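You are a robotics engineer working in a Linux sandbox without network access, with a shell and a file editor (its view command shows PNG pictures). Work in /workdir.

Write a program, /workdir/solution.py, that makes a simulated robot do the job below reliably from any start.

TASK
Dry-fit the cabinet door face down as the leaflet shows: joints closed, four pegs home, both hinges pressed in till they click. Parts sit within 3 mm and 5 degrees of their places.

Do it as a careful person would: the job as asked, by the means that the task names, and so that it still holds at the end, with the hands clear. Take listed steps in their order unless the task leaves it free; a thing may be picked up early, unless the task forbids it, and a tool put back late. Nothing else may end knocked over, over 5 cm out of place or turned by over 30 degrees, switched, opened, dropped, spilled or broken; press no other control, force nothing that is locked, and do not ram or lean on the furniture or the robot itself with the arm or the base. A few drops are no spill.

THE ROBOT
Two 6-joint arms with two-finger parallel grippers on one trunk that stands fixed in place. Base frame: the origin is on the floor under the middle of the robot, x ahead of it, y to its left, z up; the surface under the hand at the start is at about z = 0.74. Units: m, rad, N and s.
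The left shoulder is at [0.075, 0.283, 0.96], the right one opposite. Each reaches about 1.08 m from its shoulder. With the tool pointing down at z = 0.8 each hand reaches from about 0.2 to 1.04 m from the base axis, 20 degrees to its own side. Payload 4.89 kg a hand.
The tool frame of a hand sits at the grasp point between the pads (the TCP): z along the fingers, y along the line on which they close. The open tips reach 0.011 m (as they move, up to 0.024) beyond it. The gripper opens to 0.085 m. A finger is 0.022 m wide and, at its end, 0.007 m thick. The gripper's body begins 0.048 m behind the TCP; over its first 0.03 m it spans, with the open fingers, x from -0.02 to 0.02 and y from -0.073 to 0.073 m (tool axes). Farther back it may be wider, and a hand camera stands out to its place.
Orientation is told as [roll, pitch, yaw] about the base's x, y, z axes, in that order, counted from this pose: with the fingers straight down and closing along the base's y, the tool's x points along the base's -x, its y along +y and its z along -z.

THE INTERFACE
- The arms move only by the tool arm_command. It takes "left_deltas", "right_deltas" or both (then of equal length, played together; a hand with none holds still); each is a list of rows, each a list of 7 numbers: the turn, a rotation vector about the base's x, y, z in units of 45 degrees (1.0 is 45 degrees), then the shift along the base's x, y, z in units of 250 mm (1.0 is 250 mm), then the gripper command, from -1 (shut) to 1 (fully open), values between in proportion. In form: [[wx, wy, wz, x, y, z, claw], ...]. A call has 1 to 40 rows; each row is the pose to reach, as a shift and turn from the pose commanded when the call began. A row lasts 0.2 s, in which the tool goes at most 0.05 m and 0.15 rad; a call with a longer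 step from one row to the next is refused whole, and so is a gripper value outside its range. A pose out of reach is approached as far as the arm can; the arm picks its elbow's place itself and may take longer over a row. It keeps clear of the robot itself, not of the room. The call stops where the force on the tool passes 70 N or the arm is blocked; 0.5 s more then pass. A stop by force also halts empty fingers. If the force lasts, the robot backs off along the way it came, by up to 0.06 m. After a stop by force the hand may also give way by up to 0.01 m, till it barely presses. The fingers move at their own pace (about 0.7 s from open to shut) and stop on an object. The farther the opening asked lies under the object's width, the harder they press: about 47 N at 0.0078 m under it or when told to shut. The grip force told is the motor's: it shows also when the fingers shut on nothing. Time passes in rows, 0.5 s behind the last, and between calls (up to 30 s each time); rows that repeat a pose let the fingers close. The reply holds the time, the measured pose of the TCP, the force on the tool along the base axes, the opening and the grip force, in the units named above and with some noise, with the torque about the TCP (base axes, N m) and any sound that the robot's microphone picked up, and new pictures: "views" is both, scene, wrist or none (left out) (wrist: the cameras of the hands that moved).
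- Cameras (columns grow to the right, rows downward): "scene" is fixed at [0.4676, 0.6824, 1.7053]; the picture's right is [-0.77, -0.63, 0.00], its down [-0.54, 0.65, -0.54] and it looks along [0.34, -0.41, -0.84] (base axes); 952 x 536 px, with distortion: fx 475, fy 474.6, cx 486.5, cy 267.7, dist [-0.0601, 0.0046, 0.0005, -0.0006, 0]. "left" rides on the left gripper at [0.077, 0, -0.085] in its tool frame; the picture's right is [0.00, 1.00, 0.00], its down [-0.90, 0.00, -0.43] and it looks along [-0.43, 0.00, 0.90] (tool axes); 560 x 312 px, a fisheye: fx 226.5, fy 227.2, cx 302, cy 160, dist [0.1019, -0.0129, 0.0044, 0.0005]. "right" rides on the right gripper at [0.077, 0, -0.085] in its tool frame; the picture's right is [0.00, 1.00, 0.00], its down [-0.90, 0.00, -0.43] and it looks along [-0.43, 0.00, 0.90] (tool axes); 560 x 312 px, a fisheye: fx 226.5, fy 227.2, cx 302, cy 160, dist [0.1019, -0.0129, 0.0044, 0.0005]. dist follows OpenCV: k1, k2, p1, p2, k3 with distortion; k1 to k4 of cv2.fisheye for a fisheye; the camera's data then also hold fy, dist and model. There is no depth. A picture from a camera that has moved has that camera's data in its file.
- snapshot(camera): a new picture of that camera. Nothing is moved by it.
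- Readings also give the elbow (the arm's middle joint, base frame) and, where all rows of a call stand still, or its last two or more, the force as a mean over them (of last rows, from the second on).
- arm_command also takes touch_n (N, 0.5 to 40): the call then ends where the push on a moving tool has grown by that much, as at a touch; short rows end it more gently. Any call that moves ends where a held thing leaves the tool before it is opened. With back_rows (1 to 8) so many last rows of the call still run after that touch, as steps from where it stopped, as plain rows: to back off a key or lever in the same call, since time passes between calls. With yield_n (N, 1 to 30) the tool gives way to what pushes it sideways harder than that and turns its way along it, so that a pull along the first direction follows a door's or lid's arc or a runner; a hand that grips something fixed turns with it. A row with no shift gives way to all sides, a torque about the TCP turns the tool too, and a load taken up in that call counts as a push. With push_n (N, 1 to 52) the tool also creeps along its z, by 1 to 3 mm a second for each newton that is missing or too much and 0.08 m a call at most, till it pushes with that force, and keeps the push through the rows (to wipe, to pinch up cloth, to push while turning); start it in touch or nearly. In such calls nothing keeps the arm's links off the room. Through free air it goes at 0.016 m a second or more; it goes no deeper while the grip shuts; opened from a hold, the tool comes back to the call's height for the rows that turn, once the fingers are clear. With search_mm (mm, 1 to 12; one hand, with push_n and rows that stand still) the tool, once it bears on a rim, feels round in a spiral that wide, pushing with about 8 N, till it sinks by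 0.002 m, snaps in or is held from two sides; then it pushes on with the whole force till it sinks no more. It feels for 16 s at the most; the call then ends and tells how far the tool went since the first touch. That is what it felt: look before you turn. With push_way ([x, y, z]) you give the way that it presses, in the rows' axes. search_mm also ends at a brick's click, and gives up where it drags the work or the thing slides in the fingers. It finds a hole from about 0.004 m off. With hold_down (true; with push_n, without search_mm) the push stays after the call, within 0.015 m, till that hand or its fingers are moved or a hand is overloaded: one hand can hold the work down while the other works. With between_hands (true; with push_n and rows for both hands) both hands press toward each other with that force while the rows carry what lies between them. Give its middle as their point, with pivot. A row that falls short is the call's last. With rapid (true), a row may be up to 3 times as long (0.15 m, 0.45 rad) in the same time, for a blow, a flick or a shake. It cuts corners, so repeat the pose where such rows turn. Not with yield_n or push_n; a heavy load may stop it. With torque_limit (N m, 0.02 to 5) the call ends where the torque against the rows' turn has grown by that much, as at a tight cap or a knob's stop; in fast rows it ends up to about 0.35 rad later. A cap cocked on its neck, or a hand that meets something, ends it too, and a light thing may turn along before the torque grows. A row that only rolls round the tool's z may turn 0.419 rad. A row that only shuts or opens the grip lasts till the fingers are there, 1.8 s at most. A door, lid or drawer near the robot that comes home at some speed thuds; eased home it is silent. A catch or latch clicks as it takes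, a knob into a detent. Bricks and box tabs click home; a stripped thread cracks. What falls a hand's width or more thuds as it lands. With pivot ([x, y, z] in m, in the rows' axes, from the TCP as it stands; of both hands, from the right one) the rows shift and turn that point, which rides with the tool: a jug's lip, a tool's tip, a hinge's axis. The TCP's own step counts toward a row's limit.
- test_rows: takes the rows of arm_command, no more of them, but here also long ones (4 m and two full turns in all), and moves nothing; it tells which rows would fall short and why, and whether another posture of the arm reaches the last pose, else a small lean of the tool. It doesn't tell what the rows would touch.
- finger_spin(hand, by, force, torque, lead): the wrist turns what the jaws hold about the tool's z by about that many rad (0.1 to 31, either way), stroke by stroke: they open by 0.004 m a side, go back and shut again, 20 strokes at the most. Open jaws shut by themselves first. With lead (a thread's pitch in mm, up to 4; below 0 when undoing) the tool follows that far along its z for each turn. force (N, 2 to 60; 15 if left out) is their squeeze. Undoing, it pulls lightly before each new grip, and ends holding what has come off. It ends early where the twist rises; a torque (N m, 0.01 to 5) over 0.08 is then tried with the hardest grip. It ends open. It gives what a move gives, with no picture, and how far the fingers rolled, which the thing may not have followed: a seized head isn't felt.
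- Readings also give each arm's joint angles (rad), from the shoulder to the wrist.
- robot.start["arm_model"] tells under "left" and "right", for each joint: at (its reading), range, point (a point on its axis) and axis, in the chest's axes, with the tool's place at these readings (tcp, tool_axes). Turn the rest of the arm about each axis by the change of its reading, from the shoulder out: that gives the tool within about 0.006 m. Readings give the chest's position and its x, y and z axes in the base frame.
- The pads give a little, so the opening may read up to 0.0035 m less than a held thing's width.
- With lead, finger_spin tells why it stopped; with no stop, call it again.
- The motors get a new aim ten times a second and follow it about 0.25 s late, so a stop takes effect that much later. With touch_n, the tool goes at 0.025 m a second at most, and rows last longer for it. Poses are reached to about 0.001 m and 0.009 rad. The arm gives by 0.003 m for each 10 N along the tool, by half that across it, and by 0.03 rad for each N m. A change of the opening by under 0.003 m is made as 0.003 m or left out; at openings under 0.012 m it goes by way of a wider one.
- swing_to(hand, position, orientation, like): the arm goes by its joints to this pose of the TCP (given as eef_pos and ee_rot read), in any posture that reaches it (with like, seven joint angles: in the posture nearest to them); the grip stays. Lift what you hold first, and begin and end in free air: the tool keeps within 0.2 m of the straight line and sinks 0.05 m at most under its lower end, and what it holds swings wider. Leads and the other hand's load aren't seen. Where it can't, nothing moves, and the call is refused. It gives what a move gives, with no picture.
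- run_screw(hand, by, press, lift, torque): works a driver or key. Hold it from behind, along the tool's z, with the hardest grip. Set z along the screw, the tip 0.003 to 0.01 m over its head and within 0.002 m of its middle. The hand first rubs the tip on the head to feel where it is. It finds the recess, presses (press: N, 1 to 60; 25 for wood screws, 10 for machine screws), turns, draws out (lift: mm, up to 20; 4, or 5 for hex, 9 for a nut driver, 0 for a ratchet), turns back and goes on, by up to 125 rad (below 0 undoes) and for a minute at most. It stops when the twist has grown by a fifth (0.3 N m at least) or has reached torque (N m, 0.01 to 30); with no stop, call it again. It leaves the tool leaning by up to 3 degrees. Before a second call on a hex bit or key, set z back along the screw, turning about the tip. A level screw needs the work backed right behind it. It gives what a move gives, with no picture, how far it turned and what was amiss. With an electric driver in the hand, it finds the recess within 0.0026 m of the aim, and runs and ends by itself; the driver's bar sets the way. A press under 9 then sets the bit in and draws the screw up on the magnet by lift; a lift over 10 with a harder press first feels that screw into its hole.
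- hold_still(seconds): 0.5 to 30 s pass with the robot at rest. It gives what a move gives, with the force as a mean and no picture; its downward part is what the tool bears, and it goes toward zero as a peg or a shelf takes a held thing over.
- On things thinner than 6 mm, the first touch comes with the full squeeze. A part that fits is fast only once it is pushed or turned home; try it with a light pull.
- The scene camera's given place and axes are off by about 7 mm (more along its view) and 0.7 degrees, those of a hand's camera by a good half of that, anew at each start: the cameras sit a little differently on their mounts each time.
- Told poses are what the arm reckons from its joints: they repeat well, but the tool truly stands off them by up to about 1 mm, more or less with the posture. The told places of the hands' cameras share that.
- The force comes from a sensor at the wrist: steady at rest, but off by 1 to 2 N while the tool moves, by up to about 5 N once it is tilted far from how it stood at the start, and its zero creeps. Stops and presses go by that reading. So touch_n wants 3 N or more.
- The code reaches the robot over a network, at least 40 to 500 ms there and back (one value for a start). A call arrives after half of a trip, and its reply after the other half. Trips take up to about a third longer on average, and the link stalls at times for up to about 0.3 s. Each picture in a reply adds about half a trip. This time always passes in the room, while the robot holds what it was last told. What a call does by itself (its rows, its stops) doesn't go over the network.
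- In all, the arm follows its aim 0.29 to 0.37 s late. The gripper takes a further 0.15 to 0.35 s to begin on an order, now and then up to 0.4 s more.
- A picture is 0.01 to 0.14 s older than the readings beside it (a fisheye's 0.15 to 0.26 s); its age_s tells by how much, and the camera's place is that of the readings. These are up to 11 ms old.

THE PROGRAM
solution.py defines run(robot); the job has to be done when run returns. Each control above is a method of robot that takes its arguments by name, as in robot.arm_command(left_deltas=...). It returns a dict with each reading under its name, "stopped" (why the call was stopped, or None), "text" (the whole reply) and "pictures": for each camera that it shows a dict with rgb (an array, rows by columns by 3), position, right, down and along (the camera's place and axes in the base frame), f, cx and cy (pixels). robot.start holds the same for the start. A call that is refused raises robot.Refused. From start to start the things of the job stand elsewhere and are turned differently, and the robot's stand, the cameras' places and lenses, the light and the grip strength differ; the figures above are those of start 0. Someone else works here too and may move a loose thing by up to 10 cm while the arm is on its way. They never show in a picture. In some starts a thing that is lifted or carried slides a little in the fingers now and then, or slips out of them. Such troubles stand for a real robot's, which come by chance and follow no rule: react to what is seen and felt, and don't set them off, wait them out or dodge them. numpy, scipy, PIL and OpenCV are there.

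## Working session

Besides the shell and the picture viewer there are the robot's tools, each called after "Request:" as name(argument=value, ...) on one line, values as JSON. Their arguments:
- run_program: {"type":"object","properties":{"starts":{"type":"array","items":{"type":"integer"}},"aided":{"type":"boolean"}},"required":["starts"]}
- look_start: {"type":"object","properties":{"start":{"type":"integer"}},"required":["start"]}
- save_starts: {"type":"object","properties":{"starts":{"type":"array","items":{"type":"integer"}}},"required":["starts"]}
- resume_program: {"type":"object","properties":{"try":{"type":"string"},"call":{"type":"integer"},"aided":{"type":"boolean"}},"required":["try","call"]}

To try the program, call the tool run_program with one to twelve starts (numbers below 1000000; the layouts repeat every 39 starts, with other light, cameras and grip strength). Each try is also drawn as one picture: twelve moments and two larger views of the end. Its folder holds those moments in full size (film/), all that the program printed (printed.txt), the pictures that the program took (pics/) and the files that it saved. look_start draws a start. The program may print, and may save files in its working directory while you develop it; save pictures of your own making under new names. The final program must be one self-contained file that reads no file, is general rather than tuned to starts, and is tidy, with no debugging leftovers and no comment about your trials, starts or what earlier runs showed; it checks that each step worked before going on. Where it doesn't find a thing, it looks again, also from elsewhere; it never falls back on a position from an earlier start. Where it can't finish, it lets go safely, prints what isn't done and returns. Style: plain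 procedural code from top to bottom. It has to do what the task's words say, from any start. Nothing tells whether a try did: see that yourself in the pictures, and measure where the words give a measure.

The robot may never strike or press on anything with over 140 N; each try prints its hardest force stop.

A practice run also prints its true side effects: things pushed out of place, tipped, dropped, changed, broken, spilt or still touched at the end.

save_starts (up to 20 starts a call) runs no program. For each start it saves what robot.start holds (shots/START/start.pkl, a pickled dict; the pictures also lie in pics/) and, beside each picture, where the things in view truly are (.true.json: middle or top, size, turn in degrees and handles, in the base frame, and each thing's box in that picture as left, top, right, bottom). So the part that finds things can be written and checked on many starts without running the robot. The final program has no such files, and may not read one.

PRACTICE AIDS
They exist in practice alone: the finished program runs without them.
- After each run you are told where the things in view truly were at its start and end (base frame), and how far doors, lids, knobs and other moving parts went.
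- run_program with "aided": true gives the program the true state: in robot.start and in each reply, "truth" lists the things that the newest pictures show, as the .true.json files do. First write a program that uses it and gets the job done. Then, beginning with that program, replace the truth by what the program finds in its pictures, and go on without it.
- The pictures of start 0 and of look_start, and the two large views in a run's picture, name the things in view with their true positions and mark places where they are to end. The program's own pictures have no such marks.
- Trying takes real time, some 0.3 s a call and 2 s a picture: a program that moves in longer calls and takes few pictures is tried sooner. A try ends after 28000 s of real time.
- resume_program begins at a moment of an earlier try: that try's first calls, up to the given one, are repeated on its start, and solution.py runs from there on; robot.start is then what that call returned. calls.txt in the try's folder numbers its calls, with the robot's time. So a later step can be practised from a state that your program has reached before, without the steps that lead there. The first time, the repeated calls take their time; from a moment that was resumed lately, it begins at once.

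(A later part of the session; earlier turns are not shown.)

```bash
cd /workdir; cat src/a_base.py src/b_vision.py
```

```text
"""Dry-fit the beadboard cabinet door: rails, planks, plain stile, pegs, hinges."""
import cv2
import numpy as np
from scipy.spatial.transform import Rotation

X, Y, Z = np.eye(3)
DEG = np.pi / 180
TABLE = 0.74
BOARD = TABLE + 0.009
SIDE = {"left": 1, "right": -1}

# A wooden part's frame lies in the middle of its top face, y along it, the grooved or
# mortised side towards -x. A peg's lies in its middle, z along it. A hinge's lies in its
# middle, z up the arm, x towards the narrow side of the flange.
WOOD = {"hinge stile": (0.150, 0.150, 0.019),  # half length without and with tenons, thickness
        "plain stile": (0.150, 0.150, 0.019),
        "rail": (0.076, 0.104, 0.019),
        "plank": (0.099, 0.107, 0.012)}
COUNT = {"hinge stile": 1, "plain stile": 1, "rail": 2, "plank": 3, "hinge": 2, "peg": 4}
FLANGE = [(-0.0183, -0.0305), (-0.003, -0.031), (0.0182, -0.0168),
          (0.0182, 0.0168), (-0.003, 0.031), (-0.0183, 0.0305)]
BOXES = {"hinge stile": [((-0.025, -0.15, -0.019), (0.025, 0.15, 0))],
         "plain stile": [((-0.025, -0.15, -0.019), (0.025, 0.15, 0))],
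         "rail": [((-0.025, -0.076, -0.019), (0.025, 0.076, 0)),
                  ((-0.015, -0.104, -0.0125), (0.015, 0.104, -0.0065))],
         "plank": [((-0.025, -0.107, -0.012), (0.025, 0.107, 0))],
         "hinge": [((-0.016, -0.016, -0.039), (0.016, 0.016, -0.027)),
                   ((-0.0185, -0.03, -0.027), (0, 0.03, -0.025)),
                   ((0, -0.02, -0.027), (0.0185, 0.02, -0.025)),
                   ((-0.003, -0.009, -0.025), (0.01, 0.009, 0.039))],
         "peg": [((-0.004, -0.004, -0.02), (0.004, 0.004, 0.02))]}

state = {}     # the robot, the openings that its hands were last told, and the place of the door
aims = {}      # the poses that the hands were last told
readings = {}  # the robot's newest readings
parts = []     # the parts found: kind, pose, and whether they are placed in the door


class Trouble(Exception):
    """A step did not go as it should."""


# ---------------------------------------------------------------- geometry

def turn(vector):
    return Rotation.from_rotvec(vector).as_matrix()


def turn_vector(R):
    return Rotation.from_matrix(R).as_rotvec()


def unit(v):
    return v / (np.linalg.norm(v, axis=-1, keepdims=True) + 1e-12)


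def wrap(angle):
    return (angle + np.pi) % (2 * np.pi) - np.pi


def frame(position=(0, 0, 0), yaw=0.0, pitch=0.0, roll=0.0):
    T = np.eye(4)
    T[:3, :3] = Rotation.from_euler("xyz", [roll, pitch, yaw]).as_matrix()
    T[:3, 3] = position
    return T


def inverse(T):
    return np.linalg.inv(T)


def apply(T, points):
    return np.asarray(points) @ T[:3, :3].T + T[:3, 3]


def apply_all(poses, points):
    return points @ poses[..., :3, :3].swapaxes(-1, -2) + poses[..., None, :3, 3]


def dot(a, b):
    return (a * b).sum(-1)


def shifted(T, by):
    return frame(by) @ T


def turned(T, vector):
    T = T.copy()
    T[:3, :3] = turn(vector) @ T[:3, :3]
    return T


def yaw_of(T):
    return np.arctan2(-T[0, 1], T[1, 1])


def lean_of(T):
    return np.arccos(np.clip(T[2, 2], -1, 1))


def flat(T, z):
    return frame([T[0, 3], T[1, 3], z], yaw_of(T))


def lattice(low, high, gap):
    lines = [np.linspace(a, b, int((b - a) / gap) + 2) for a, b in zip(low, high)]
    return np.stack(np.meshgrid(*lines), -1).reshape(-1, len(low))


def body(kind):
    return np.vstack([lattice(low, high, 0.026) for low, high in BOXES[kind]])


def inside(part, points, margin):
    q = apply(inverse(part["pose"]), points)
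    return np.any([((q > np.subtract(low, margin)) & (q < np.add(high, margin))).all(-1)
                   for low, high in BOXES[part["kind"]]], axis=0)

# ---------------------------------------------------------------- cameras

mounts = {}  # for each hand, its camera's true pose as seen from the TCP in the camera's told axes


def camera(view):
    return view["told"] @ mounts[view["hand"]]


def bend(view, angle):
    k, a = view["dist"], angle * angle
    return angle * (1 + a * (k[0] + a * (k[1] + a * (k[2] + a * k[3]))))


def project(view, points):
    q = apply(inverse(camera(view)), points)
    off = np.hypot(q[..., 0], q[..., 1]) + 1e-12
    scale = bend(view, np.minimum(np.arctan2(off, q[..., 2]), 1.6)) / off
    return q[..., :2] * scale[..., None] * view["focus"] + view["centre"]


def rays(view, pixels):
    q = (pixels - view["centre"]) / view["focus"]
    off = np.linalg.norm(q, axis=-1, keepdims=True) + 1e-12
    angles = np.linspace(0, 1.6, 800)
    angle = np.interp(off, bend(view, angles), angles)
    return np.concatenate([q / off * np.sin(angle), np.cos(angle)], -1) @ camera(view)[:3, :3].T


def sample(image, pixels, how=cv2.INTER_LINEAR):
    pixels = pixels.astype(np.float32)
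    return cv2.remap(image, pixels[..., 0], pixels[..., 1], how)


def fingertip(opening):
    """How far the fingertips stand out beyond the TCP."""
    return np.sqrt(0.0575 ** 2 - (opening / 2 - 0.0055) ** 2) - 0.033


def make_view(hand, shot, pose, opening):
    """A picture with its camera, and for each pixel how far it is from fingers and rim."""
    told = pose.copy()
    axes = np.array([shot["right"], shot["down"], shot["along"]]).T
    told[:3, :3] = Rotation.from_matrix(axes).as_matrix()
    mounts.setdefault(hand, frame(apply(inverse(told), shot["position"])))
    view = {"hand": hand, "told": told, "tool": pose, "dist": shot["dist"],
            "focus": np.array([shot["f"], shot["fy"]]),
            "centre": np.array([shot["cx"], shot["cy"]]),
            "image": cv2.GaussianBlur(shot["rgb"].astype(np.float32), (0, 0), 0.6)}
    free = np.zeros(view["image"].shape[:2], np.uint8)
    cv2.circle(free, tuple(int(c) for c in view["centre"]), 278, 1, -1)
    free[:1], free[:, -1:], free[-10:] = 0, 0, 0
    inner, tip = opening / 2, fingertip(opening)
    pad = [(0.011, inner, tip), (0.011, inner + 0.008, tip),
           (0.011, inner, tip - 0.04), (0.011, inner + 0.017, tip - 0.04)]
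    links = [(0.018, inner - 0.004, tip - 0.038), (0.018, inner + 0.032, tip - 0.044),
             (0.02, 0.003, -0.07), (0.02, 0.064, -0.07)]
    for side in (-1, 1):
        for shape in (pad, links):
            corners = [(sx * x, side * y, z) for x, y, z in shape for sx in (-1, 1)]
            hull = cv2.convexHull(project(view, apply(pose, corners)).astype(np.int32))
            cv2.fillConvexPoly(free, hull, 0)
    view["room"] = cv2.distanceTransform(free, cv2.DIST_L2, 3)
    view["tint"] = peg_tint(view["image"])
    return view


def greyness(rgb, wood):
    """Blue in excess of what wood of the given colour has; steel stands out in it."""
    return rgb[..., 2] - rgb[..., 0] * wood[..., 2] / (wood[..., 0] + 1)


def peg_tint(rgb):
    """How much more purple, and darker, a colour is; a peg stands out in it, even in shade."""
    return np.log(np.maximum(rgb, 0) + 8) @ np.float32([1.9, -4.1, 1.9])


# ---------------------------------------------------------------- outlines of the parts
# A row holds a point of an edge, the normal of its face, and the way out of that face.

def edge(a, b, normal, count):
    a, b = np.array(a, float), np.array(b, float)
    steps = (np.arange(count)[:, None] + 1) / (count + 1)
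    tail = np.r_[normal, np.cross(unit(b - a), normal)]
    return np.hstack([a + steps * (b - a), np.tile(tail, (count, 1))])


def ring(corners, normal, counts):
    """The edges of a face whose corners run anticlockwise about its normal."""
    ends = zip(corners, np.roll(corners, -1, axis=0), counts)
    return np.vstack([edge(a, b, normal, n) for a, b, n in ends])


def oblong(x0, x1, y0, y1, z, counts):
    return ring([(x0, y0, z), (x1, y0, z), (x1, y1, z), (x0, y1, z)], Z, counts)


def hole(x, y, z, radius, count):
    angle = np.arange(count) * 2 * np.pi / count
    out = np.c_[np.cos(angle), np.sin(angle), 0 * angle]
    return np.hstack([[x, y, z] + radius * out, np.tile(Z, (count, 1)), -out])


def make_outlines():
    stile = [oblong(-0.025, 0.025, -0.15, 0.15, 0, (12, 28, 12, 28))]
    stile += [hole(-0.013, s * 0.125, 0, 0.0038, 10) for s in (-1, 1)]
    bores = [hole(0.0025, s * 0.07, 0, 0.0173, 20) for s in (-1, 1)]
    bores += [hole(-0.007, y, 0, 0.0038, 6) for y in (-0.0925, -0.0475, 0.0475, 0.0925)]
    rail = [oblong(-0.025, 0.025, -0.076, 0.076, 0, (12, 24, 12, 24))]
    rail += [oblong(-0.015, 0.015, 0.078, 0.104, -0.0065, (0, 4, 0, 4)),
             oblong(-0.015, 0.015, -0.104, -0.078, -0.0065, (0, 4, 0, 4))]
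    rail += [hole(0, s * 0.088, -0.0065, 0.0042, 8) for s in (-1, 1)]
    plank = [oblong(-0.025, 0.025, -0.099, 0.099, 0, (16, 24, 16, 24))]
    arm = [(0.0095, -0.009), (0.0095, 0.009), (-0.0028, 0.008), (-0.0028, -0.008)]
    hinge = [ring([(*a, z), (*b, z), (*b, 0.039), (*a, 0.039)], normal, (4 * (z < -0.015), 16, 8, 16))
             for a, b, normal, z in zip(arm, np.roll(arm, -1, 0), (X, Y, -X, -Y), (-0.018, -0.012, -0.011, -0.012))]
    hinge += [ring([(x, y, -0.025) for x, y in FLANGE], Z, (5, 9, 2, 9, 5, 16)),
              oblong(-0.001, 0.0095, -0.0077, 0.0077, 0.039, (4, 4, 4, 4))]
    fence = [oblong(0.025, 0.0436, -0.156, 0.156, -0.005, (6, 28, 6, 0))]
    fence += [hole(0.0338, y, -0.005, 0.0033, 8) for y in (-0.12, 0, 0.12)]
    pads = []  # of the open hand, in the tool's frame
    for s in (-1, 1):
        a, b, c, d = [(0.0097, s * 0.049, 0.009), (0.0097, s * 0.042, 0.009),
                      (-0.0095, s * 0.042, 0.009), (-0.0095, s * 0.042, -0.028)]
        for start, end, normal in ((b, a, X), (c, b, -s * Y), (d, c, -s * Y)):
            pads.append(edge(*(start, end)[::-s], normal, 8))
    edges = {"hinge stile": stile + bores, "plain stile": stile, "rail": rail, "plank": plank,
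             "hinge": hinge, "fence": fence, "pads": pads}
    return {kind: np.vstack(rows) for kind, rows in edges.items()}


OUTLINES = make_outlines()


def peg_outline(eye, low, high):
    """The flanks and ends of a peg's length between two heights, for an eye in the peg's frame."""
    front = unit(eye * [1, 1, 0])
    side = np.cross(Z, front)
    ends = np.array([low + 0.0008, high - 0.0008])[:, None] * Z
    rows = [edge(*(ends + s * 0.004 * side)[::s], front, 8) for s in (-1, 1)]
    for end, z in ((-1, low), (1, high)):
        away = front * (-1 if (eye[2] - z) * end > 0 else 1)
        for angle in np.linspace(-0.8, 0.8, 6):
            out = away * np.cos(angle) + side * np.sin(angle)
            point = 0.0044 * out + z * Z if abs(z) < 0.02 else 0.0036 * out + end * 0.0196 * Z
            normal = unit(eye - point)
            rim = unit(np.cross(np.cross(Z, out), normal))
            rows.append([np.r_[point, normal, rim * np.sign(rim @ (out + end * Z * abs(normal @ front)))]])
    return np.vstack(rows)


def outline(part, view):
    """The points of a part's outline that the view shows, their edges' ways, their ways out,
    and, where the flank under them shows as well, the points at its foot."""
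    T = view["tool"] if part["kind"] == "pads" else part["pose"]
    eye = apply(inverse(T), camera(view)[:3, 3])
    rows = peg_outline(eye, part.get("sunk", 0) - 0.02, 0.02) if part["kind"] == "peg" else OUTLINES[part["kind"]]
    shown = (unit(eye - rows[:, :3]) * rows[:, 3:6]).sum(1) > 0.25
    if part["kind"] == "hinge":  # only steel that faces upwards looks grey
        shown &= rows[:, 3:6] @ T[2, :3] > 0.62
    if part["kind"] != "pads":
        shown &= sample(view["room"], project(view, apply(T, rows[:, :3]))[None])[0] > 4
    for other in parts if part.get("placed") and part["kind"] in WOOD else []:
        if other is not part and other["placed"]:  # joints hide edges
            shown &= ~inside(other, apply(T, rows[:, :3]), 0.002 if other["kind"] in WOOD else 0.005)
    point, normal, out = np.hsplit(rows[shown], 3)
    near = dot(eye - point, out) > 0
    if part["kind"] == "hinge":  # its rounded edges look grey farther down
        point[:, 2] -= near * (normal[:, 2] > 0.9) * np.where(point[:, 2] > 0, 0.004, 0.0017)
    foot = point.copy()
    if part["kind"] in WOOD:
        rim = (abs(point[:, 0]) > 0.0249) | (abs(point[:, 1]) > 0.149)
        foot[rim & near, 2] = -WOOD[part["kind"]][2]
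    return apply(T, point), np.cross(normal, out) @ T[:3, :3].T, out @ T[:3, :3].T, apply(T, foot)


# ---------------------------------------------------------------- fitting outlines to pictures

def find_edges(part, view, reach):
    """For each point of the outline in view, the nearest clear edge within reach (pixels)."""
    point, along, out, foot = outline(part, view)
    if not len(point):
        return None
    pixel = project(view, point)
    tangent = unit(project(view, point + 1e-4 * along) - pixel)
    across = tangent[:, ::-1] * [1, -1]
    across *= np.sign(((project(view, point + 1e-4 * out) - pixel) * across).sum(1))[:, None]
    steps = np.arange(-reach - 1, reach + 1.01, 0.25)
    line = np.vstack([pixel, project(view, foot)])[:, None] + steps[:, None] * np.tile(across, (2, 1))[:, None]
    profile = np.mean([sample(view["image"], line + k * np.tile(tangent, (2, 1))[:, None], cv2.INTER_CUBIC)
                       for k in (-1, 0, 1)], axis=0)
    drop = (profile[:, :-4] - profile[:, 4:]) / (profile.mean((1, 2))[:, None, None] + 25)
    if part["kind"] == "hinge":
        beside = sample(view["image"], (pixel + 7 * across)[None])[0]
        slope = 2.5 * greyness(drop, np.median(beside, axis=0))
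    else:
        expected = (drop.sum(2) < 0) == (part["kind"] in ("peg", "pads"))  # these are dark, the rest is light
        slope = np.linalg.norm(drop, axis=2) * np.where(expected, 1, 0.5)
    steps, slope = steps[2:-2], np.mean(np.vsplit(slope, 2), axis=0)
    peaks = (slope[:, 1:-1] >= slope[:, 2:]) & (slope[:, 1:-1] > slope[:, :-2])
    merit = peaks * slope[:, 1:-1] * np.exp(-0.5 * (steps[1:-1] / (0.6 * reach)) ** 2)
    row, best = np.arange(len(point)), merit.argmax(1) + 1
    before, peak, after = (slope[row, best + k] for k in (-1, 0, 1))
    offset = steps[best] + 0.25 * np.clip((after - before) / (4 * peak - 2 * before - 2 * after + 1e-9), -1, 1)
    found = pixel + offset[:, None] * across
    plane = unit(np.cross(rays(view, found - tangent), rays(view, found + tangent)))
    return point, plane, np.clip(peak / 0.1, 0, 1) * (merit.max(1) > 0.015), offset


def agreement(part, views):
    """The share of a part's outline that the views confirm, and the number of points judged."""
    found = [f for f in (find_edges(part, view, 3) for view in views) if f]
    good = np.concatenate([[]] + [f[2] * (abs(f[3]) < 1.2) for f in found])
    return good.sum() / max(len(good) + 1, 12 * len(views), 1), len(good)


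def fit(group, views, reaches=(5, 3, 2, 1.5), give=0.0003, calibrate=False):
    """Move the parts till their outlines lie on the edges seen. Their height and lean stay
    within about give (m); with calibrate the mount of the views' camera is fitted as well."""
    first = [part["pose"].copy() for part in group]
    size = 6 * len(group) + 6
    stiff = 1 / np.array([0.02, 0.02, give, 12 * give, 12 * give, 0.3]) ** 2
< truncated lines 342-375 >
...012, 104, 0), (0.039, 0, 0), (0.016, 96, 180), (0.0195, 99, 124), (0.0195, 99, -124))]
REST["peg"] = [frame([0, 0, 0.004], 0, -90 * DEG), frame([0, 0, 0.02])]
HOLDER_DEPTH = 0.013


def mosaic(views, level):
    """The views laid onto a level: rows along x, columns along y."""
    x, y = np.meshgrid(*(np.arange(a, b, CELL) for a, b in zip(*AREA)), indexing="ij")
    points = np.dstack([x, y, np.full_like(x, level)])
    total = 0
    for view in views:
        pixels = project(view, points)
        far = np.linalg.norm(points - camera(view)[:3, 3], axis=2)
        weight = np.clip(sample(view["room"], pixels) / 15 - 0.4, 0, 1) ** 2 * (0.35 / far) ** 12
        total = total + np.dstack([sample(view["image"], pixels), np.ones_like(x)]) * weight[..., None]
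    unseen = 1e-5 * cv2.GaussianBlur(total, (0, 0), 8) + 1e-9 * total.mean((0, 1)) + 1e-20
    total = total + unseen
    return (total[..., :3] / total[..., 3:]).astype(np.float32)


def patch(image, x, y, half_x, half_y):
    """At each cell, the mean over an oblong that lies at (x, y) from it."""
    size = (2 * round(half_y / CELL) + 1, 2 * round(half_x / CELL) + 1)
    return np.roll(cv2.blur(image, size), (-round(x / CELL), -round(y / CELL)), (0, 1))


def likeness(kind, light, grey):
    """How much each cell looks like the middle of an unturned part of this kind."""
    if kind in WOOD:
        half = WOOD[kind][0]
        drops = [patch(light, s * 0.02, t * half / 2, 0.002, half / 2 - 0.004)
                 - patch(light, s * 0.03, t * half / 2, 0.002, half / 2 - 0.004)
                 for s in (-1, 1) for t in (-1, 1)]
        for t in (-1, 1):
            if kind == "rail":
                drops.append(patch(light, 0, t * 0.096, 0.01, 0.004) - patch(light, 0, t * 0.112, 0.01, 0.002))
                drops += [patch(light, s * 0.02, t * 0.07, 0.002, 0.002)
                          - patch(light, s * 0.022, t * 0.086, 0.002, 0.006) for s in (-1, 1)]
            else:
                drops.append(patch(light, 0, t * (half - 0.006), 0.018, 0.002)
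                             - patch(light, 0, t * (half + 0.008), 0.018, 0.004))
            if kind == "hinge stile":
                drops.append(patch(light, 0, t * 0.03, 0.014, 0.01) - patch(light, 0.002, t * 0.07, 0.01, 0.01))
    elif kind == "standing hinge":
        drops = [patch(grey, -0.011, s * 0.02, 0.004, 0.004) - patch(grey, x, s * y, 0.002, 0.004)
                 for s in (-1, 1) for x, y in ((-0.026, 0.02), (-0.011, 0.04), (0.016, 0.03))]
        drops.append(patch(grey, 0.006, 0, 0.008, 0.012) - patch(grey, -0.026, 0, 0.002, 0.02))
    else:
        arm = [patch(grey, x, 0, 0.01, 0.004) - patch(grey, x, s * 0.016, 0.01, 0.002)
               for x in (-0.028, -0.004) for s in (-1, 1)]
        drops = arm + [patch(grey, -0.03, 0, 0.004, 0.004) - patch(grey, -0.05, 0, 0.004, 0.006),
                       patch(grey, 0.03, 0, 0.004, 0.012) - patch(grey, 0.052, 0, 0.002, 0.012)]
        drops += [patch(grey, 0.028, s * 0.014, 0.004, 0.004) - patch(grey, -0.01, s * 0.02, 0.01, 0.004)
                  for s in (-1, 1)]
    drops = np.tanh(np.array(drops) / 0.2)
    return 0.7 * drops.mean(0) + 0.3 * drops.min(0)


def summits(score, least, yaw=None):
    """The places (x, y, yaw) where a score peaks, best first."""
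    i, j = np.nonzero((score == cv2.dilate(score, np.ones((15, 15)))) & (score > least))
    places = np.c_[AREA[0][0] + i * CELL, AREA[0][1] + j * CELL, 0 * i if yaw is None else yaw[i, j]]
    return places[np.argsort(-score[i, j])]


def spot(kinds, views):
    """For each kind, the likeliest places."""
    rgb = mosaic(views, BOARD + 0.016) + 8
    images = np.log(rgb.mean(2)), np.log(rgb[..., 2] / rgb[..., 0])
    rows, columns, _ = rgb.shape
    side = int(np.hypot(rows, columns)) + 2
    best = {kind: np.full((2, rows, columns), -1.0) for kind in kinds}
    for degrees in range(0, 180, 3):
        M = cv2.getRotationMatrix2D((columns / 2, rows / 2), -degrees, 1)
        M[:, 2] += (side - columns) / 2, (side - rows) / 2
        askew = [cv2.warpAffine(image, M, (side, side), borderMode=cv2.BORDER_REPLICATE) for image in images]
        for kind in kinds:
            for flip in (1, -1) if "hinge" in kind and kind not in WOOD else (1,):
                score = likeness(kind, *(image[::flip, ::flip] for image in askew))[::flip, ::flip]
                score = cv2.warpAffine(score, M, (columns, rows), flags=cv2.WARP_INVERSE_MAP)
                best[kind][1][score > best[kind][0]] = (degrees + 90 - 90 * flip) * DEG
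                best[kind][0] = np.maximum(best[kind][0], score)
    return {kind: summits(score, 0.2, yaw) for kind, (score, yaw) in best.items()}


def ground(point):
    """The height of what a loose part rests on at a point: the door, the board or the table."""
    point = np.r_[point[:2], BOARD + 0.015]
    on_door = any(inside(part, point, 0.001) for part in parts if part["placed"] and part["kind"] in WOOD)
    return BOARD + 0.019 if on_door else float(floor(point))


def guesses(shape, x, y, yaw):
    """Poses that a part spotted at this place may have."""
    below = ground([x, y])
    if shape in WOOD:
        top = BOARD + WOOD[shape][2]
        leans = [(0, 0, 0), (0, 12, 0), (0, -12, 0), (0, 0, 4), (0, 0, -4)]
        if state["overviews"] > 1:  # it may have fallen onto another part
            leans += [(0.019, 0, 0), (0.01, 0, 6), (0.01, 0, -6), (0.01, 22, 0), (0.01, -22, 0)]
        flips = (0, np.pi) if "stile" in shape else (0,)
        return [frame([x, y, top + z], yaw + flip, a * DEG, b * DEG) for z, a, b in leans for flip in flips]
    if shape == "standing hinge":
        return [frame([x, y, below + 0.039], yaw + a * DEG) for a in (0, -20, 20, 180)]
    lying = [rest for rest in REST["hinge"] if lean_of(rest) > 1]
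    ledges = [frame([x, y, max(below, BOARD) - 0.0045], yaw, a * DEG, b * DEG) @ rest  # partly over an edge
              for rest in lying[:2] for a, b in ((8, 0), (-8, 0), (-3, 11), (-3, -11))]
    return [frame([x, y, below], yaw) @ rest for rest in lying] + ledges


def leaning_guesses(x, y, yaw, support):
    """Poses in which a hinge spotted at this place would lie lowest, where it leans on something."""
    tilts = np.array([frame(pitch=a * DEG, roll=b * DEG) for a in range(-42, 43, 7) for b in range(-32, 33, 8)])
    points, found = np.vstack([lattice(*box, 0.009) for box in BOXES["hinge"]]), []
    for rest in REST["hinge"]:
        for dx, dy in ((0, 0), (0.008, 0), (-0.008, 0), (0, 0.008), (0, -0.008)):
            poses = frame([x + dx, y + dy, 0], yaw) @ tilts @ frame(-rest[:3, 3]) @ rest
            touching = apply_all(poses, points)
            poses[:, 2, 3] = (support[cell_of(touching)] - touching[..., 2]).max(1)
            found.append(poses[apply_all(poses, np.array([[0, 0, -0.01]]))[:, 0, 2].argmin()])
    return [pose for pose in found if lean_of(pose @ inverse(resting("hinge", pose))) > 10 * DEG]


def nearest_views(views, point, count):
    usable = [v for v in views if sample(v["room"], project(v, point[None])[None])[0, 0] > 15]
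    return sorted(usable, key=lambda v: np.linalg.norm(camera(v)[:3, 3] - point))[:count]


def nearest_rest(kind, pose):
    return max(REST[kind], key=lambda T: T[2, :3] @ pose[2, :3])


def resting(kind, pose):
    """The nearest pose in which a part rests on a level top."""
    rest = nearest_rest(kind, pose)
    up = pose[:3, :3] @ rest[2, :3]
    level = turned(pose, unit(np.cross(up, Z)) * np.arccos(np.clip(up[2], -1, 1)))
    level[2, 3] = ground(pose[:3, 3]) + rest[2, 3]
    return level


def recognise(kind, poses, views):
    """The best fit of a part that begins at one of the poses, with its agreement."""
    found = []
    for pose in poses:
        near = nearest_views(views, pose[:3, 3], 4)
        part = {"kind": kind, "placed": False, "pose": pose, "level": False}
        fit([part], near, (5, 3), give=0.001)
        fit([part], near, (3, 2, 1.5), give=0.01 if kind in WOOD else 0.003)
        level = dict(part, pose=resting(kind, part["pose"]), level=True)
        off = part["pose"] @ inverse(level["pose"])
        if lean_of(off) > 2 * DEG or abs((part["pose"] - level["pose"])[2, 3]) > 0.003:
            found.append(dict(part, score=agreement(part, near)[0]))
        fit([level], near, give=1e-5)
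        found.append(dict(level, score=agreement(level, near)[0]))
    for part in found:
        points, back_up = apply(part["pose"], body(kind)), part["pose"][2, 0]
        if kind in WOOD:
            part["score"] -= 0.2 * ((points[:, 2] - floor(points.mean(0))).min() < -0.003)
        else:
            part["score"] -= 0.2 * ((points[:, 2] - floor(points)).min() < -0.005)
            part["score"] -= 0.3 * (abs(back_up) > 0.75 and (screw_evidence(part, near) > 0.08) == (back_up > 0))
    return max(found, key=lambda part: part["score"] + (0.05 if kind in WOOD else 0.1) * part["level"])


def screw_evidence(hinge, views):
    """How much darker the upper face of a lying hinge's arm is where its front has two screws."""
    y, z = np.meshgrid(np.linspace(-0.002, 0.002, 5), np.linspace(-0.003, 0.003, 7))
    x = 0 * y + (0.0095 if hinge["pose"][2, 0] > 0 else -0.0028)
    dips = []
    for view in views:
        pixels = [project(view, apply(hinge["pose"], np.dstack([x, y, z + at]))) for at in (0.002, 0.024, 0.013, 0.033)]
        if all(sample(view["room"], p).min() > 2 for p in pixels):
            dark = [np.log(sample(view["image"], p).mean((1, 2)).min() + 8) for p in pixels]
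            dips.append((dark[2] + dark[3] - dark[0] - dark[1]) / 2)
    return np.mean(dips) if dips else 0


def groove_evidence(rail, views):
    """Above zero where the views show the dark groove on the side that the rail's pose says."""
    votes = [0]
    for view in views:
        eye = apply(inverse(rail["pose"]), camera(view)[:3, 3])
        side = np.sign(eye[0])
        y, z = np.meshgrid(np.linspace(-0.06, 0.06, 25), np.linspace(-0.003, -0.016, 14))
        pixels = project(view, apply(rail["pose"], np.dstack([0 * y + side * 0.025, y, z])))
        seen = (sample(view["room"], pixels) > 3).all(0)
        if abs(eye[0]) > 0.05 and seen.sum() > 8:
            light = np.log(sample(view["image"], pixels, cv2.INTER_CUBIC)[:, seen].mean((1, 2)) + 8)
            shade = min(light[:4].max(), light[-4:].max()) - light[4:10].min()
            along = unit(pixels[0, -1] - pixels[0, 0])
            size = abs((pixels[0, 12] - pixels[-1, 12]) @ [along[1], -along[0]])
            votes.append(-side * min(shade - 0.06, 0.2) * np.clip(size - 4, 0, 3))
    return sum(votes)


# ---------------------------------------------------------------- finding pegs by their tint

def spot_pegs(views):
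    """The places that show a small patch of the pegs' tint, at the height of the board or the door."""
    patches = []
    for level in (BOARD + 0.004, BOARD + 0.024):
        tint = cv2.GaussianBlur(peg_tint(mosaic(views, level)), (0, 0), 1)
        patches.append(cv2.GaussianBlur(cv2.morphologyEx(tint, cv2.MORPH_TOPHAT, np.ones((9, 9))), (0, 0), 1.5))
    return summits(np.maximum(*patches), 0.03)


def peg_seats():
    """The poses of pegs in the holder and in the door."""
    return state["holder"] + [stile["pose"] @ place for stile, place in free_holes("peg")]


def peg_terrain(without=None):
    """The height of what may hide a peg, and of what it may rest on."""
    cover = terrain(without)
    support = cover.copy()
    for T in peg_seats():
        cv2.circle(support, [int(c) for c in cell_of(T[:3, 3])[::-1]], 2, T[2, 3] - 0.02, -1)
    if not state["holder"]:  # it may be anywhere, then
        cover = np.maximum(cover, BOARD + HOLDER_DEPTH)
    return cover, support


def peg_poses(tries, support):
    """The poses of pegs that rest on their support, for rows of x, y, yaw and lean."""
    x, y, yaw, lean = tries.T
    poses = np.tile(np.eye(4), (len(tries), 1, 1))
    poses[:, :3, :3] = Rotation.from_euler("yz", np.c_[-lean, yaw]).as_matrix()
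    poses[:, :2, 3] = np.c_[x, y]
    points = apply_all(poses, np.outer(np.linspace(-0.02, 0.02, 11), Z))
    poses[:, 2, 3] = (support[cell_of(points)] - points[..., 2]).max(1) + 0.004 * np.sin(lean)
    return poses


def peg_evidence(poses, views, cover):
    """For each pose, how well the views show the pegs' tint all along it, but not beside or beyond it."""
    points = apply_all(poses, np.outer([-0.016, -0.008, 0, 0.008, 0.016, -0.0245, 0.0245], Z))
    total = count = 0
    for view in views:
        ray = unit(camera(view)[:3, 3] - points)
        across = np.cross(poses[:, None, :3, 2], ray)
        pixels = [project(view, points + side * 0.0085 * unit(across)) for side in (0, -1, 1)]
        on, left, right = (sample(view["tint"], p) for p in pixels)
        seen = sample(view["room"], pixels[0]) > 3
        for up in (0.003, 0.01, 0.02):
            above = points + ray * up / ray[..., 2:]
            seen &= above[..., 2] > cover[cell_of(above)]
        seen[:, 5:] &= np.linalg.norm(across[:, 5:], axis=2) > 0.5
        total = total + seen * np.clip((on - 0.5 * (left + right) - 0.3 * abs(left - right)) / 0.3, -0.5, 1)
        count = count + seen
    mean = total[:, :5].sum(1) / (count[:, :5].sum(1) + 2)
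    weakest = ((total[:, :5] + mean[:, None] / 2) / (count[:, :5] + 0.5)).min(1)
    return (mean + weakest) / 2 - 0.35 * np.maximum(0, total[:, 5:] / (count[:, 5:] + 0.3)).sum(1)


def recognise_peg(x, y, views, cover, support):
    """The best fit of a standing, lying or leaning peg near a place."""
    near = nearest_views(views, np.array([x, y, BOARD + 0.015]), 5) or views[-1:]
    chance, found = np.random.default_rng(0), []
    for lean, count, leaning in ((0, 600, 0), (90, 1500, 0), (55, 1500, 1)):
        tries = chance.uniform(-1, 1, (count, 4)) * [0.016, 0.016, np.pi * (lean > 0), 0.5 * leaning]
        tries += [x, y, 0, lean * DEG]
        for spread in (1, 0.5, 0.25, 0.12, 0):
            scores = peg_evidence(peg_poses(tries, support), near, cover)
            best = tries[np.argsort(-scores)[:6]]
            steps = spread * chance.normal(size=(150, 4)) * [0.004, 0.004, 0.25 * (lean > 0), 0.2 * leaning]
            tries = np.vstack([best, np.repeat(best, 25, 0) + steps])
        found.append({"kind": "peg", "placed": False, "pose": peg_poses(best, support)[0],
                      "score": scores.max() - 0.1 * leaning})
    standing = found[0]  # its outline is clear as well, and tells its place more exactly
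    x, y, z = standing["pose"][:3, 3]
    standing["sunk"] = np.clip(cover[cell_of(np.array([x, y]))] - z + 0.02, 0, 0.016)
    fit([standing], near, (3, 2, 1.5), give=1e-5)
    standing["score"] = (standing["score"] + agreement(standing, near)[0] - 0.1) / 2
    if abs(x - apply(state["place"], [BOARD_FRONT, 0, 0])[0]) < 0.009:  # that edge has the same tint
        standing["score"] -= 0.15
    return max(found, key=lambda peg: peg["score"]) if state["holder"] else standing
```

```bash
cd /workdir; sed -n 222,260p src/b_vision.py; cat src/c_room.py src/d_motion.py src/e_plan.py
```

```text
    size = 6 * len(group) + 6
    stiff = 1 / np.array([0.02, 0.02, give, 12 * give, 12 * give, 0.3]) ** 2
    for reach in np.repeat(reaches, 2):
        H, g = np.zeros((size, size)), np.zeros(size)
        for i, part in enumerate(group):
            T, own = part["pose"], np.arange(6 * i, 6 * i + 6)
            H[own, own] += 1e16 if part["kind"] == "pads" else stiff
            g[own] += stiff * np.r_[T[:3, 3] - first[i][:3, 3], turn_vector(T[:3, :3] @ first[i][:3, :3].T)]
            for view in views:
                found = find_edges(part, view, reach)
                if not found:
                    continue
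                point, plane, strength, offset = found
                C = camera(view)
                ray = point - C[:3, 3]
                pull = plane * view["focus"][0] / np.linalg.norm(ray, axis=1)[:, None]
                J = np.hstack([pull, np.cross(point - T[:3, 3], pull),
                               -pull @ C[:3, :3], -np.cross(ray, pull) @ C[:3, :3]])
                weight = strength / (1 + (offset / (0.3 * reach)) ** 2)
                index = np.r_[own, size - 6:size]
                H[np.ix_(index, index)] += J.T @ (J * weight[:, None])
                g[index] += J.T @ (weight * (pull * ray).sum(1))
        H[-6:, -6:] += np.eye(6) * (1e4 if calibrate else 1e16)
        step = -np.linalg.solve(H, g).reshape(-1, 6)
        for part, s in zip(group, step):
            part["pose"] = turned(shifted(part["pose"], s[:3]), s[3:])
        if calibrate:
            mounts[views[0]["hand"]] = mounts[views[0]["hand"]] @ frame(step[-1, :3], *step[-1, :2:-1])


# ---------------------------------------------------------------- finding parts from above

AREA, CELL = ((0.53, -0.62), (1.17, 0.86)), 0.002
REST = {kind: [frame([0, 0, WOOD[kind][2]])] for kind in WOOD}  # how parts lie on a level top
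REST["hinge"] = [frame([0, 0, z], 0, -lean * DEG) @ frame(yaw=roll * DEG) for z, lean, roll in
                 ((0.012, 104, 0), (0.039, 0, 0), (0.016, 96, 180), (0.0195, 99, 124), (0.0195, 99, -124))]
REST["peg"] = [frame([0, 0, 0.004], 0, -90 * DEG), frame([0, 0, 0.02])]
HOLDER_DEPTH = 0.013



# ---------------------------------------------------------------- reach and free room

DOWN = np.diag([-1.0, 1, -1, 1])  # the tool's axes when it points straight down
BOARD_FRONT = -0.3  # from the door's place
CORNER, SHAPE = np.array([0.45, -0.7]), (400, 825)
LEVELS = TABLE + 0.0005 + np.r_[np.arange(0, 0.1, 0.004), np.arange(0.1, 0.31, 0.015)]


def backed(T, by):
    return T @ frame([0, 0, -by])


def posture(hand, tools):
    """For poses of the tool: the arm's stretch and heading, the last joint's angle, and
    points along the underside of the wrist's housing."""
    x, z = tools[..., :3, 0], tools[..., :3, 2]
    wrist = tools[..., :3, 3] - 0.242 * z
    out = wrist - [0.06, 0.42 * SIDE[hand], 0.96]
    swerve = np.arcsin(np.minimum(1, 0.134 / np.hypot(out[..., 0], out[..., 1])))
    heading = np.arctan2(out[..., 1], out[..., 0]) + SIDE[hand] * swerve
    across = np.stack([-np.sin(heading), np.cos(heading), 0 * heading], -1)
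    link = unit(np.cross(z, across))
    arm = out - 0.1 * link
    stretch = np.sqrt(dot(arm, arm) - dot(arm, across) ** 2)
    roll = np.arctan2(dot(np.cross(link, x), z), -dot(x, link))
    housing = [wrist - 0.1 * link - 0.06 * Z + SIDE[hand] * s * across for s in (-0.05, 0, 0.05, 0.1, 0.15, 0.2)]
    return stretch, heading, roll, np.stack(housing, -2)


def hand_points(opening):
    """Points on the fingers, the camera and the wrist, in the tool's frame."""
    inner, tip = opening / 2, fingertip(max(0, opening - 0.012))
    fingers = [(0.011, inner, tip), (0.011, inner + 0.008, tip), (0.011, inner + 0.012, tip - 0.018),
               (0.011, inner + 0.017, tip - 0.036), (0.019, inner + 0.032, tip - 0.044), (0.02, 0.07, -0.06)]
    points = [(s * x, t * y, z) for x, y, z in fingers for s in (-1, 0, 1) for t in (-1, 1)]
    points += [(x, y, z) for x in (0.06, 0.095) for y in (-0.025, 0, 0.025) for z in (-0.078, -0.12)]
    for radius, z in ((0.042, -0.08), (0.048, -0.13), (0.062, -0.19), (0.066, -0.25)):
        points += [(radius * np.cos(a), radius * np.sin(a), z) for a in np.arange(12) * 30 * DEG]
    return np.array(points)


def floor(points):
    """The height of the board or the table under the points."""
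    x, y, _ = np.moveaxis(apply(inverse(state["place"]), points), -1, 0)
    table = np.where((x > BOARD_FRONT - 0.03) & (abs(y) < 0.6), TABLE, 0)
    return np.where((x > BOARD_FRONT) & (x < 0.05) & (abs(y) < 0.44), BOARD, table)


def fixtures():
    """The fence, the leaflet that leans back behind it, and the pegs' holder, as posed boxes."""
    fence = (0.025, -0.156, -0.02), (0.045, 0.156, -0.005)
    steps = [((0.064 + 0.008 * k, -0.212, -0.03), (0.27, 0.212, -0.012 + 0.0165 * k)) for k in range(17)]
    holder = (-0.0175, -0.019, -0.02), (0.0175, 0.019, HOLDER_DEPTH - 0.02)
    return ([(state["place"], fence)] + [(state["leaflet"], box) for box in steps]
            + [(T, holder) for T in state["holder"]])


def height_map(without=None, more=()):
    """For each cell, the height of the highest thing that stands there."""
    boxes = [(part["pose"], box) for part in parts if part is not without for box in BOXES[part["kind"]]]
    solids = [apply(T, lattice(*box, 1)) for T, box in boxes + fixtures() + list(more)]
    top = np.zeros(SHAPE, np.float32)
    for corners in sorted(solids, key=lambda c: c[:, 2].max()):
        cells = np.rint((corners[:, :2] - CORNER) / CELL).astype(np.int32)
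        cv2.fillConvexPoly(top, cv2.convexHull(cells[:, ::-1].copy()), corners[:, 2].max())
    return top


def cell_of(points):
    cell = np.clip(np.rint((points[..., :2] - CORNER) / CELL).astype(int), 0, np.subtract(SHAPE, 1))
    return cell[..., 0], cell[..., 1]


def terrain(without=None):
    """For each cell, the height at which something that falls there comes to rest."""
    points = np.r_[CORNER, 0] + CELL * np.moveaxis(np.indices((*SHAPE, 1))[..., 0], 0, -1)
    return cv2.erode(np.maximum(height_map(without), floor(points)), np.ones((3, 3)))


def room_map(without=None, more=()):
    """For each level and cell, the distance across to the nearest thing that stands higher."""
    top = height_map(without, more)
    return CELL * np.array([cv2.distanceTransform(np.uint8(top < z), cv2.DIST_L2, 3) for z in LEVELS])


def clearance(room, points):
    """The least distance of each set of points from the things in the room."""
    level = np.maximum(0, np.searchsorted(LEVELS, points[..., 2]) - 1)
    return room[(level, *cell_of(points))].min(-1)


def strain(hand, tools, room, points):
    """How awkward poses of the tool are: 0 if free and easy, infinite if blocked or out of reach."""
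    stretch, _, roll, housing = posture(hand, tools)
    points = np.concatenate([apply_all(tools, points), housing], -2)
    gap = clearance(room, points)
    above = ((points[..., 2] - floor(points)).min(-1) > 0.0005) & (tools[..., 2, 2] < -0.55)
    cost = (np.maximum(0, 0.014 - gap) / 0.006) ** 2 + (np.maximum(0, stretch - 0.76) / 0.035) ** 2
    return np.where((gap > 0) & above & (stretch < 0.803) & (abs(roll) < 2.85), cost, np.inf)


# ---------------------------------------------------------------- moving the arms

SAG = dict.fromkeys(COUNT, 0.015) | {"hinge": 0.045}  # how far a part can slide down in the fingers


def tool(hand):
    return frame(readings[hand + "_eef_pos"], *readings[hand + "_ee_rot"][::-1]) @ DOWN


def force(hand):
    return np.array(readings[hand + "_contact_force"])


def miss(hand, goal):
    """How far the tool is from a pose, a turn counted on a lever of 0.1 m."""
    off = inverse(goal) @ tool(hand)
    return max(np.linalg.norm(off[:3, 3]), 0.1 * np.linalg.norm(turn_vector(off[:3, :3])))


def between(hand, start, goal, step=0.045):
    """Poses from start to goal; the tool turns about the vertical the way that the wrist allows."""
    ends = []
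    for T in (start, goal):
        lean = unit(np.cross(-Z, T[:3, 2])) * np.arccos(np.clip(-T[2, 2], -1, 1))
        x, heading = -turn(-lean) @ T[:3, 0], posture(hand, T)[1]
        ends.append(np.r_[T[:3, 3], lean[:2], heading + wrap(np.arctan2(x[1], x[0]) - heading)])
    way = ends[1] - ends[0]
    count = int(max(np.linalg.norm(way[:3]) / step, np.linalg.norm(way[3:]) / 0.13)) + 1
    return [turned(frame(s[:3], s[5]) @ DOWN, [s[3], s[4], 0]) for s in np.linspace(*ends, count + 1)[1:]]


def follow(hand, poses, **options):
    """Lead the tool through the poses. Tells whether it was stopped on the way."""
    claw = 2 * state[hand] / 0.085 - 1
    while poses:
        start = aims[hand]
        turns = [turn_vector(T[:3, :3] @ start[:3, :3].T) for T in poses[:40]]
        count = next((i for i, t in enumerate(turns) if np.linalg.norm(t) > 2.5), len(turns))
        rows = [[*t / (45 * DEG), *(T[:3, 3] - start[:3, 3]) / 0.25, claw] for t, T in zip(turns[:count], poses)]
        reply = state["robot"].arm_command(**{hand + "_deltas": rows}, **options)
        readings.update(reply)
        state["sounds"] += str(reply.get("heard", ""))
        aims[hand] = tool(hand) if reply["stopped"] else poses[count - 1]
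        trace(hand, reply, len(rows), options)  # DBG
        if "left the tool" in str(reply["stopped"]):
            state["held"] = None
            raise Trouble("a part slipped out of the %s hand" % hand)
        if reply["stopped"]:
            return True
        poses = poses[count:]
    return False


def move(hand, goal, step=0.045, **options):
    return follow(hand, between(hand, aims[hand], goal, step), **options)


def nudge(hand, shift, step=0.045, **options):
    return move(hand, shifted(aims[hand], shift), step, **options)


def line_up(hand, goal, point):
    """Correct the tool's pose till a point that it holds (tool axes) is where it would be at goal."""
    for _ in range(3):
        twist = turn_vector(goal[:3, :3] @ tool(hand)[:3, :3].T)
        twist *= abs(twist) > 0.0055  # the wrist turns in steps of half a degree
        off = apply(goal, point) - apply(turned(tool(hand), twist), point)
        log("line up", (off * 1000).round(1), (twist * 1000).round())  # DBG
        if not twist.any() and np.linalg.norm(off) < 0.0004:
            break
        if move(hand, shifted(turned(aims[hand], twist), 0.7 * off), touch_n=5):
            break


def grip(hand, opening):
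    state[hand] = opening
    follow(hand, [aims[hand]] * 2)


def sweep(hand, stops):
    """Go through free air by way of some poses, and come to rest at the last."""
    poses = [T for a, b in zip([aims[hand]] + stops, stops) if not np.allclose(a, b) for T in between(hand, a, b)]
    if follow(hand, poses + [stops[-1]] * 2):
        raise Trouble("the %s hand was stopped on its way" % hand)
    if miss(hand, stops[-1]) > 0.0015:
        aims[hand] = tool(hand)
        move(hand, stops[-1])
    if miss(hand, stops[-1]) > 0.004:
        aims[hand] = tool(hand)
        raise Trouble("the %s hand did not get where it was sent" % hand)


def fly(hand, goal):
    """Rise above everything on the table and go straight to a pose up there."""
    sweep(hand, [shifted(aims[hand], max(0, 0.98 - aims[hand][2, 3]) * Z), goal])


def park(hand):
    fly(hand, frame([0.52, 0.55 * SIDE[hand], 1.06]) @ DOWN)


def use(hand):
    """Get the other hand out of the way."""
    if state["working"] not in (hand, None):
        park(state["working"])
    state["working"] = hand


def travel(hand, goal, load=None):
    """Bring the tool to a pose in free air by the lowest way that keeps clear of everything."""
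    use(hand)
    start, room = aims[hand], room_map(load)
    carried = apply(inverse(load["grasp"]), body(load["kind"])) if load else np.zeros((0, 3))
    points = np.vstack([carried, hand_points(max(state[hand], readings[hand + "_width"]))])
    routes = []
    for lift in (0, 0.02, 0.045, 0.08, 0.14):
        for lane in (np.inf, -0.06, -0.13, -0.2) + (() if load else (-0.28,)):  # loads stay over the table
            height = min(max(start[2, 3], goal[2, 3]), 0.86) + lift
            ups = [shifted(T, max(0, height - T[2, 3]) * Z) for T in (start, goal)]
            pulls = [max(0, T[0, 3] - state["place"][0, 3] - lane) for T in ups]
            stops = [start, ups[0], *(shifted(T, -by * X) for T, by in zip(ups, pulls)), ups[1], goal]
            legs = [(a, b) for a, b in zip(stops, stops[1:]) if not np.allclose(a, b)] or [(goal, goal)]
            path = np.array([start] + [T for a, b in legs for T in between(hand, a, b, 0.015)])
            stretch, _, roll, housing = posture(hand, path)
            swept = np.concatenate([apply_all(path, points), housing], -2)
            across = swept[path[:, 2, 3] > height - 0.001]
            across[:, len(carried):, 2] -= 0.008
            across[:, :len(carried), 2] -= SAG[load["kind"]] if load else 0
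            gap = clearance(room, across).min() if across[..., 2].min() > BOARD else 0
            cost = 200 * max(0, 0.015 - gap) + 2 * (clearance(room, swept).min() <= 0) + 3 * lift + np.mean(pulls)
            routes.append((cost + 100 * max(0, stretch.max() - 0.805) + 5 * (abs(roll).max() > 3), stops[1:]))
        if min(cost for cost, _ in routes) < 3 * lift + 0.1:
            break
    cost, stops = min(routes, key=lambda route: route[0])
    if cost > 0.7: log("awkward travel", hand, start[:3, 3], goal[:3, 3], round(cost, 2))  # DBG
    sweep(hand, stops)


def picture(hand):
    shot = state["robot"].snapshot(camera=hand)["pictures"][hand]
    keep(hand, shot)  # DBG
    return make_view(hand, shot, tool(hand), readings[hand + "_width"])


# ---------------------------------------------------------------- choosing grasps and ways

GIRTH = dict.fromkeys(WOOD, (0.05, 0, 0)) | {"hinge": (0.0125, 0.018, 0), "peg": (0.008, 0.008, 0.04)}
HALF_TURN, QUARTER_TURN = frame(yaw=np.pi), frame(yaw=np.pi / 2)


def width(kind, grasp):
    """How much of a part lies between the pads."""
    return abs(grasp[:3, 1]) @ GIRTH[kind]


def opening_for(kind, grasp):
    return width(kind, grasp) + 0.013


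def pinch(opening, x, lowest, pitch, roll=0):
    """The tool, closing along y, with its fingertips at x and their lower corner at a height."""
    pitch, roll = pitch * DEG, roll * DEG
    T = frame([x, 0, lowest + 0.011 * abs(np.sin(pitch))], 0, pitch, roll) @ DOWN
    return backed(T, fingertip(opening))


def make_grasps(kind):
    """The poses of the tool on a part of this kind, and what speaks against each."""
    lying = inverse(REST[kind][0])
    if kind in WOOD:
        depths = ((0.0098, 0), (0.0075, 0.7)) if kind == "plank" else ((0.015, 0), (0.012, 0.5))
        options = [(QUARTER_TURN @ pinch(0.05, x, -depth, pitch), cost + abs(x) * 30 + abs(pitch) / 30)
                   for x in (0, -0.02, 0.02, -0.04, 0.04) for pitch in (0, -20, 20) for depth, cost in depths]
    elif kind == "hinge":
        options = [(pinch(0.018, 0.004 - 0.012 * np.sin(pitch * DEG), -0.02, pitch), cost)
                   for pitch, cost in ((-25, 0), (-33, 0.4), (-40, 1), (25, 0.3))]
        for lying, z in ((lying, 0), (inverse(REST[kind][2]), -0.0015)):  # with its back up, or its front
            options += [(lying @ pinch(0.018, -0.003 - 0.00027 * pitch, z + lowest, pitch), abs(pitch) / 100)
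                        for pitch, lowest in ((-52, 0.0033), (-20, 0.006), (0, 0.007), (15, 0.007), (30, 0.006))]
            options += [(lying @ pinch(0.018, -0.005, z + lowest, pitch, roll), cost + abs(roll) / 6)
                        for pitch, lowest, cost in ((0, 0.0105, 0.4), (-12, 0.0105, 0.4), (0, 0.0125, 1.5))
                        for roll in (0, -10, 10, -20, 20)]
        for side in (-1, 1):  # on its side
            options += [(frame([0.0034, 0, 0], side * yaw * DEG) @ pinch(0.0125, x, lowest, pitch), 2)
                        for yaw, x, lowest, pitch in ((90, 0, -0.02, -53), (90, 0.004, -0.008, -99),
                                                      (70, 0.006, -0.008, -99), (110, 0.006, -0.008, -99))]
    else:
        options = [(pinch(0.008, -0.009 * np.sin(pitch * DEG), 0.005, pitch), (pitch / 25) ** 2)
                   for pitch in (0, -10, -20, -28, -35, -42)]
        options += [(lying @ pinch(0.008, -0.007, 0.001, -45), 3.5)]
        options += [(lying @ pinch(0.008, x, 0.001, pitch), 20 * abs(x) + abs(pitch) / 15)
                    for x in (0, -0.012, -0.022) for pitch in (0, -15, 15)]
        options += [(lying @ QUARTER_TURN @ pinch(0.04, x, 0.001, pitch), 2 + 100 * abs(x))
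                    for x, pitch in ((0, 0), (0.008, 0), (-0.008, 0), (0.009, -20))]
    options += [(T @ HALF_TURN, cost) for T, cost in options]
    return np.array([T for T, _ in options]), np.array([cost for _, cost in options])


GRASPS = {kind: make_grasps(kind) for kind in COUNT}


def likes(kind, pose):
    """The poses in which a part looks and fits the same as in this one."""
    if kind == "peg" and lean_of(pose) > 1:
        return [pose, pose @ frame(roll=np.pi)]
    count = {"plank": 2, "peg": 24}.get(kind, 1)
    return [pose @ frame(yaw=2 * np.pi * k / count) for k in range(count)]


def grasp_costs(kind, poses, room):
    """The cost of taking or leaving a part, for each of its poses, each hand and each grasp."""
    grasps, costs = GRASPS[kind]
    tools = np.array(poses)[:, None] @ grasps
    points = np.array([hand_points(opening_for(kind, grasp)) for grasp in grasps])
    stages = (tools, backed(tools, 0.03), backed(tools, 0.09), shifted(tools, 0.04 * Z))
    return costs + np.stack([np.max([strain(hand, T, room, points) for T in stages], axis=0)
                             + 0.3 * posture(hand, tools)[0] for hand in SIDE], axis=1)


def free_spots(part, room):
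    """Poses in which a part would stand, or lie as it does now, level and clear of the rest,
    and the cost of each."""
    kind = part["kind"]
    rests = [rest for rest in REST[kind] if lean_of(rest) < 1 or rest is nearest_rest(kind, part["pose"])]
    spots = lattice((-0.28, -0.56, 0), (0.02, 0.56, 0), 0.017)[::2]
    brink = np.maximum(0, np.maximum(-0.19 - spots[:, 0], abs(spots[:, 1]) - 0.46))  # small parts might roll off
    spots = apply(state["place"], spots)
    spots[:, 2] = floor(spots)
    turns = np.array([frame(yaw=a * DEG) @ rest for a in range(0, 360, 30) for rest in rests])
    poses = np.array([frame(at) for at in spots])[:, None] @ turns
    points = apply_all(poses, body(kind))
    level = np.all([floor(points + by) == spots[:, 2, None, None]
                    for by in lattice((-0.004, -0.004, 0), (0.004, 0.004, 0), 1)[::2]], axis=(0, -1))
    gap = clearance(room, points)
    usable = np.argwhere(level & (gap > 0.016))
    chosen = tuple(np.random.default_rng(0).permutation(usable)[:500].T)
    costs = (np.maximum(0, 0.04 - gap) / 0.02) ** 2 + (kind not in WOOD) * (brink[:, None] / 0.05) ** 2
    return poses[chosen], costs[chosen]


def plan(part, targets, extra=0, relays=True):
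    """The cheapest way to bring a part to one of the targets, directly or with stops on free
    spots. Gives the cost, and of the first leg the hand, the grasp, where the part is taken,
    where it is left, and whether that is the target."""
    kind, room = part["kind"], room_map(part)
    sources = likes(kind, part["pose"])
    taking = grasp_costs(kind, sources, room)
    distance = np.linalg.norm(np.array(targets)[:, :3, 3] - part["pose"][:3, 3], axis=1)
    leaving = grasp_costs(kind, targets, room) + (extra + distance)[:, None, None]
    leaving += np.where((np.array(targets)[:, None] @ GRASPS[kind][0])[:, None, :, 2, 2] > -0.69, np.inf, 0)
    ends = list(targets)
    if relays and (taking.min(0) + leaving.min(0)).min() > 3:
        spots, cost = free_spots(part, room)
        stopping = grasp_costs(kind, spots, room)
        onward = (stopping + leaving.min(0)).min((1, 2)) + cost + 1.5
        twice = (stopping + (stopping + onward[:, None, None]).min(0)).min((1, 2)) + cost + 1.5
        leaving = np.vstack([leaving, stopping + np.minimum(onward, twice)[:, None, None]])
        ends += list(spots)
    total = taking.min(0) + leaving.min(0)
    h, g = np.unravel_index(total.argmin(), total.shape)
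    end = leaving[:, h, g].argmin()
    return {"cost": total[h, g], "hand": list(SIDE)[h], "grasp": GRASPS[kind][0][g],
            "from": sources[taking[:, h, g].argmin()], "to": ends[end], "last": end < len(targets)}
```

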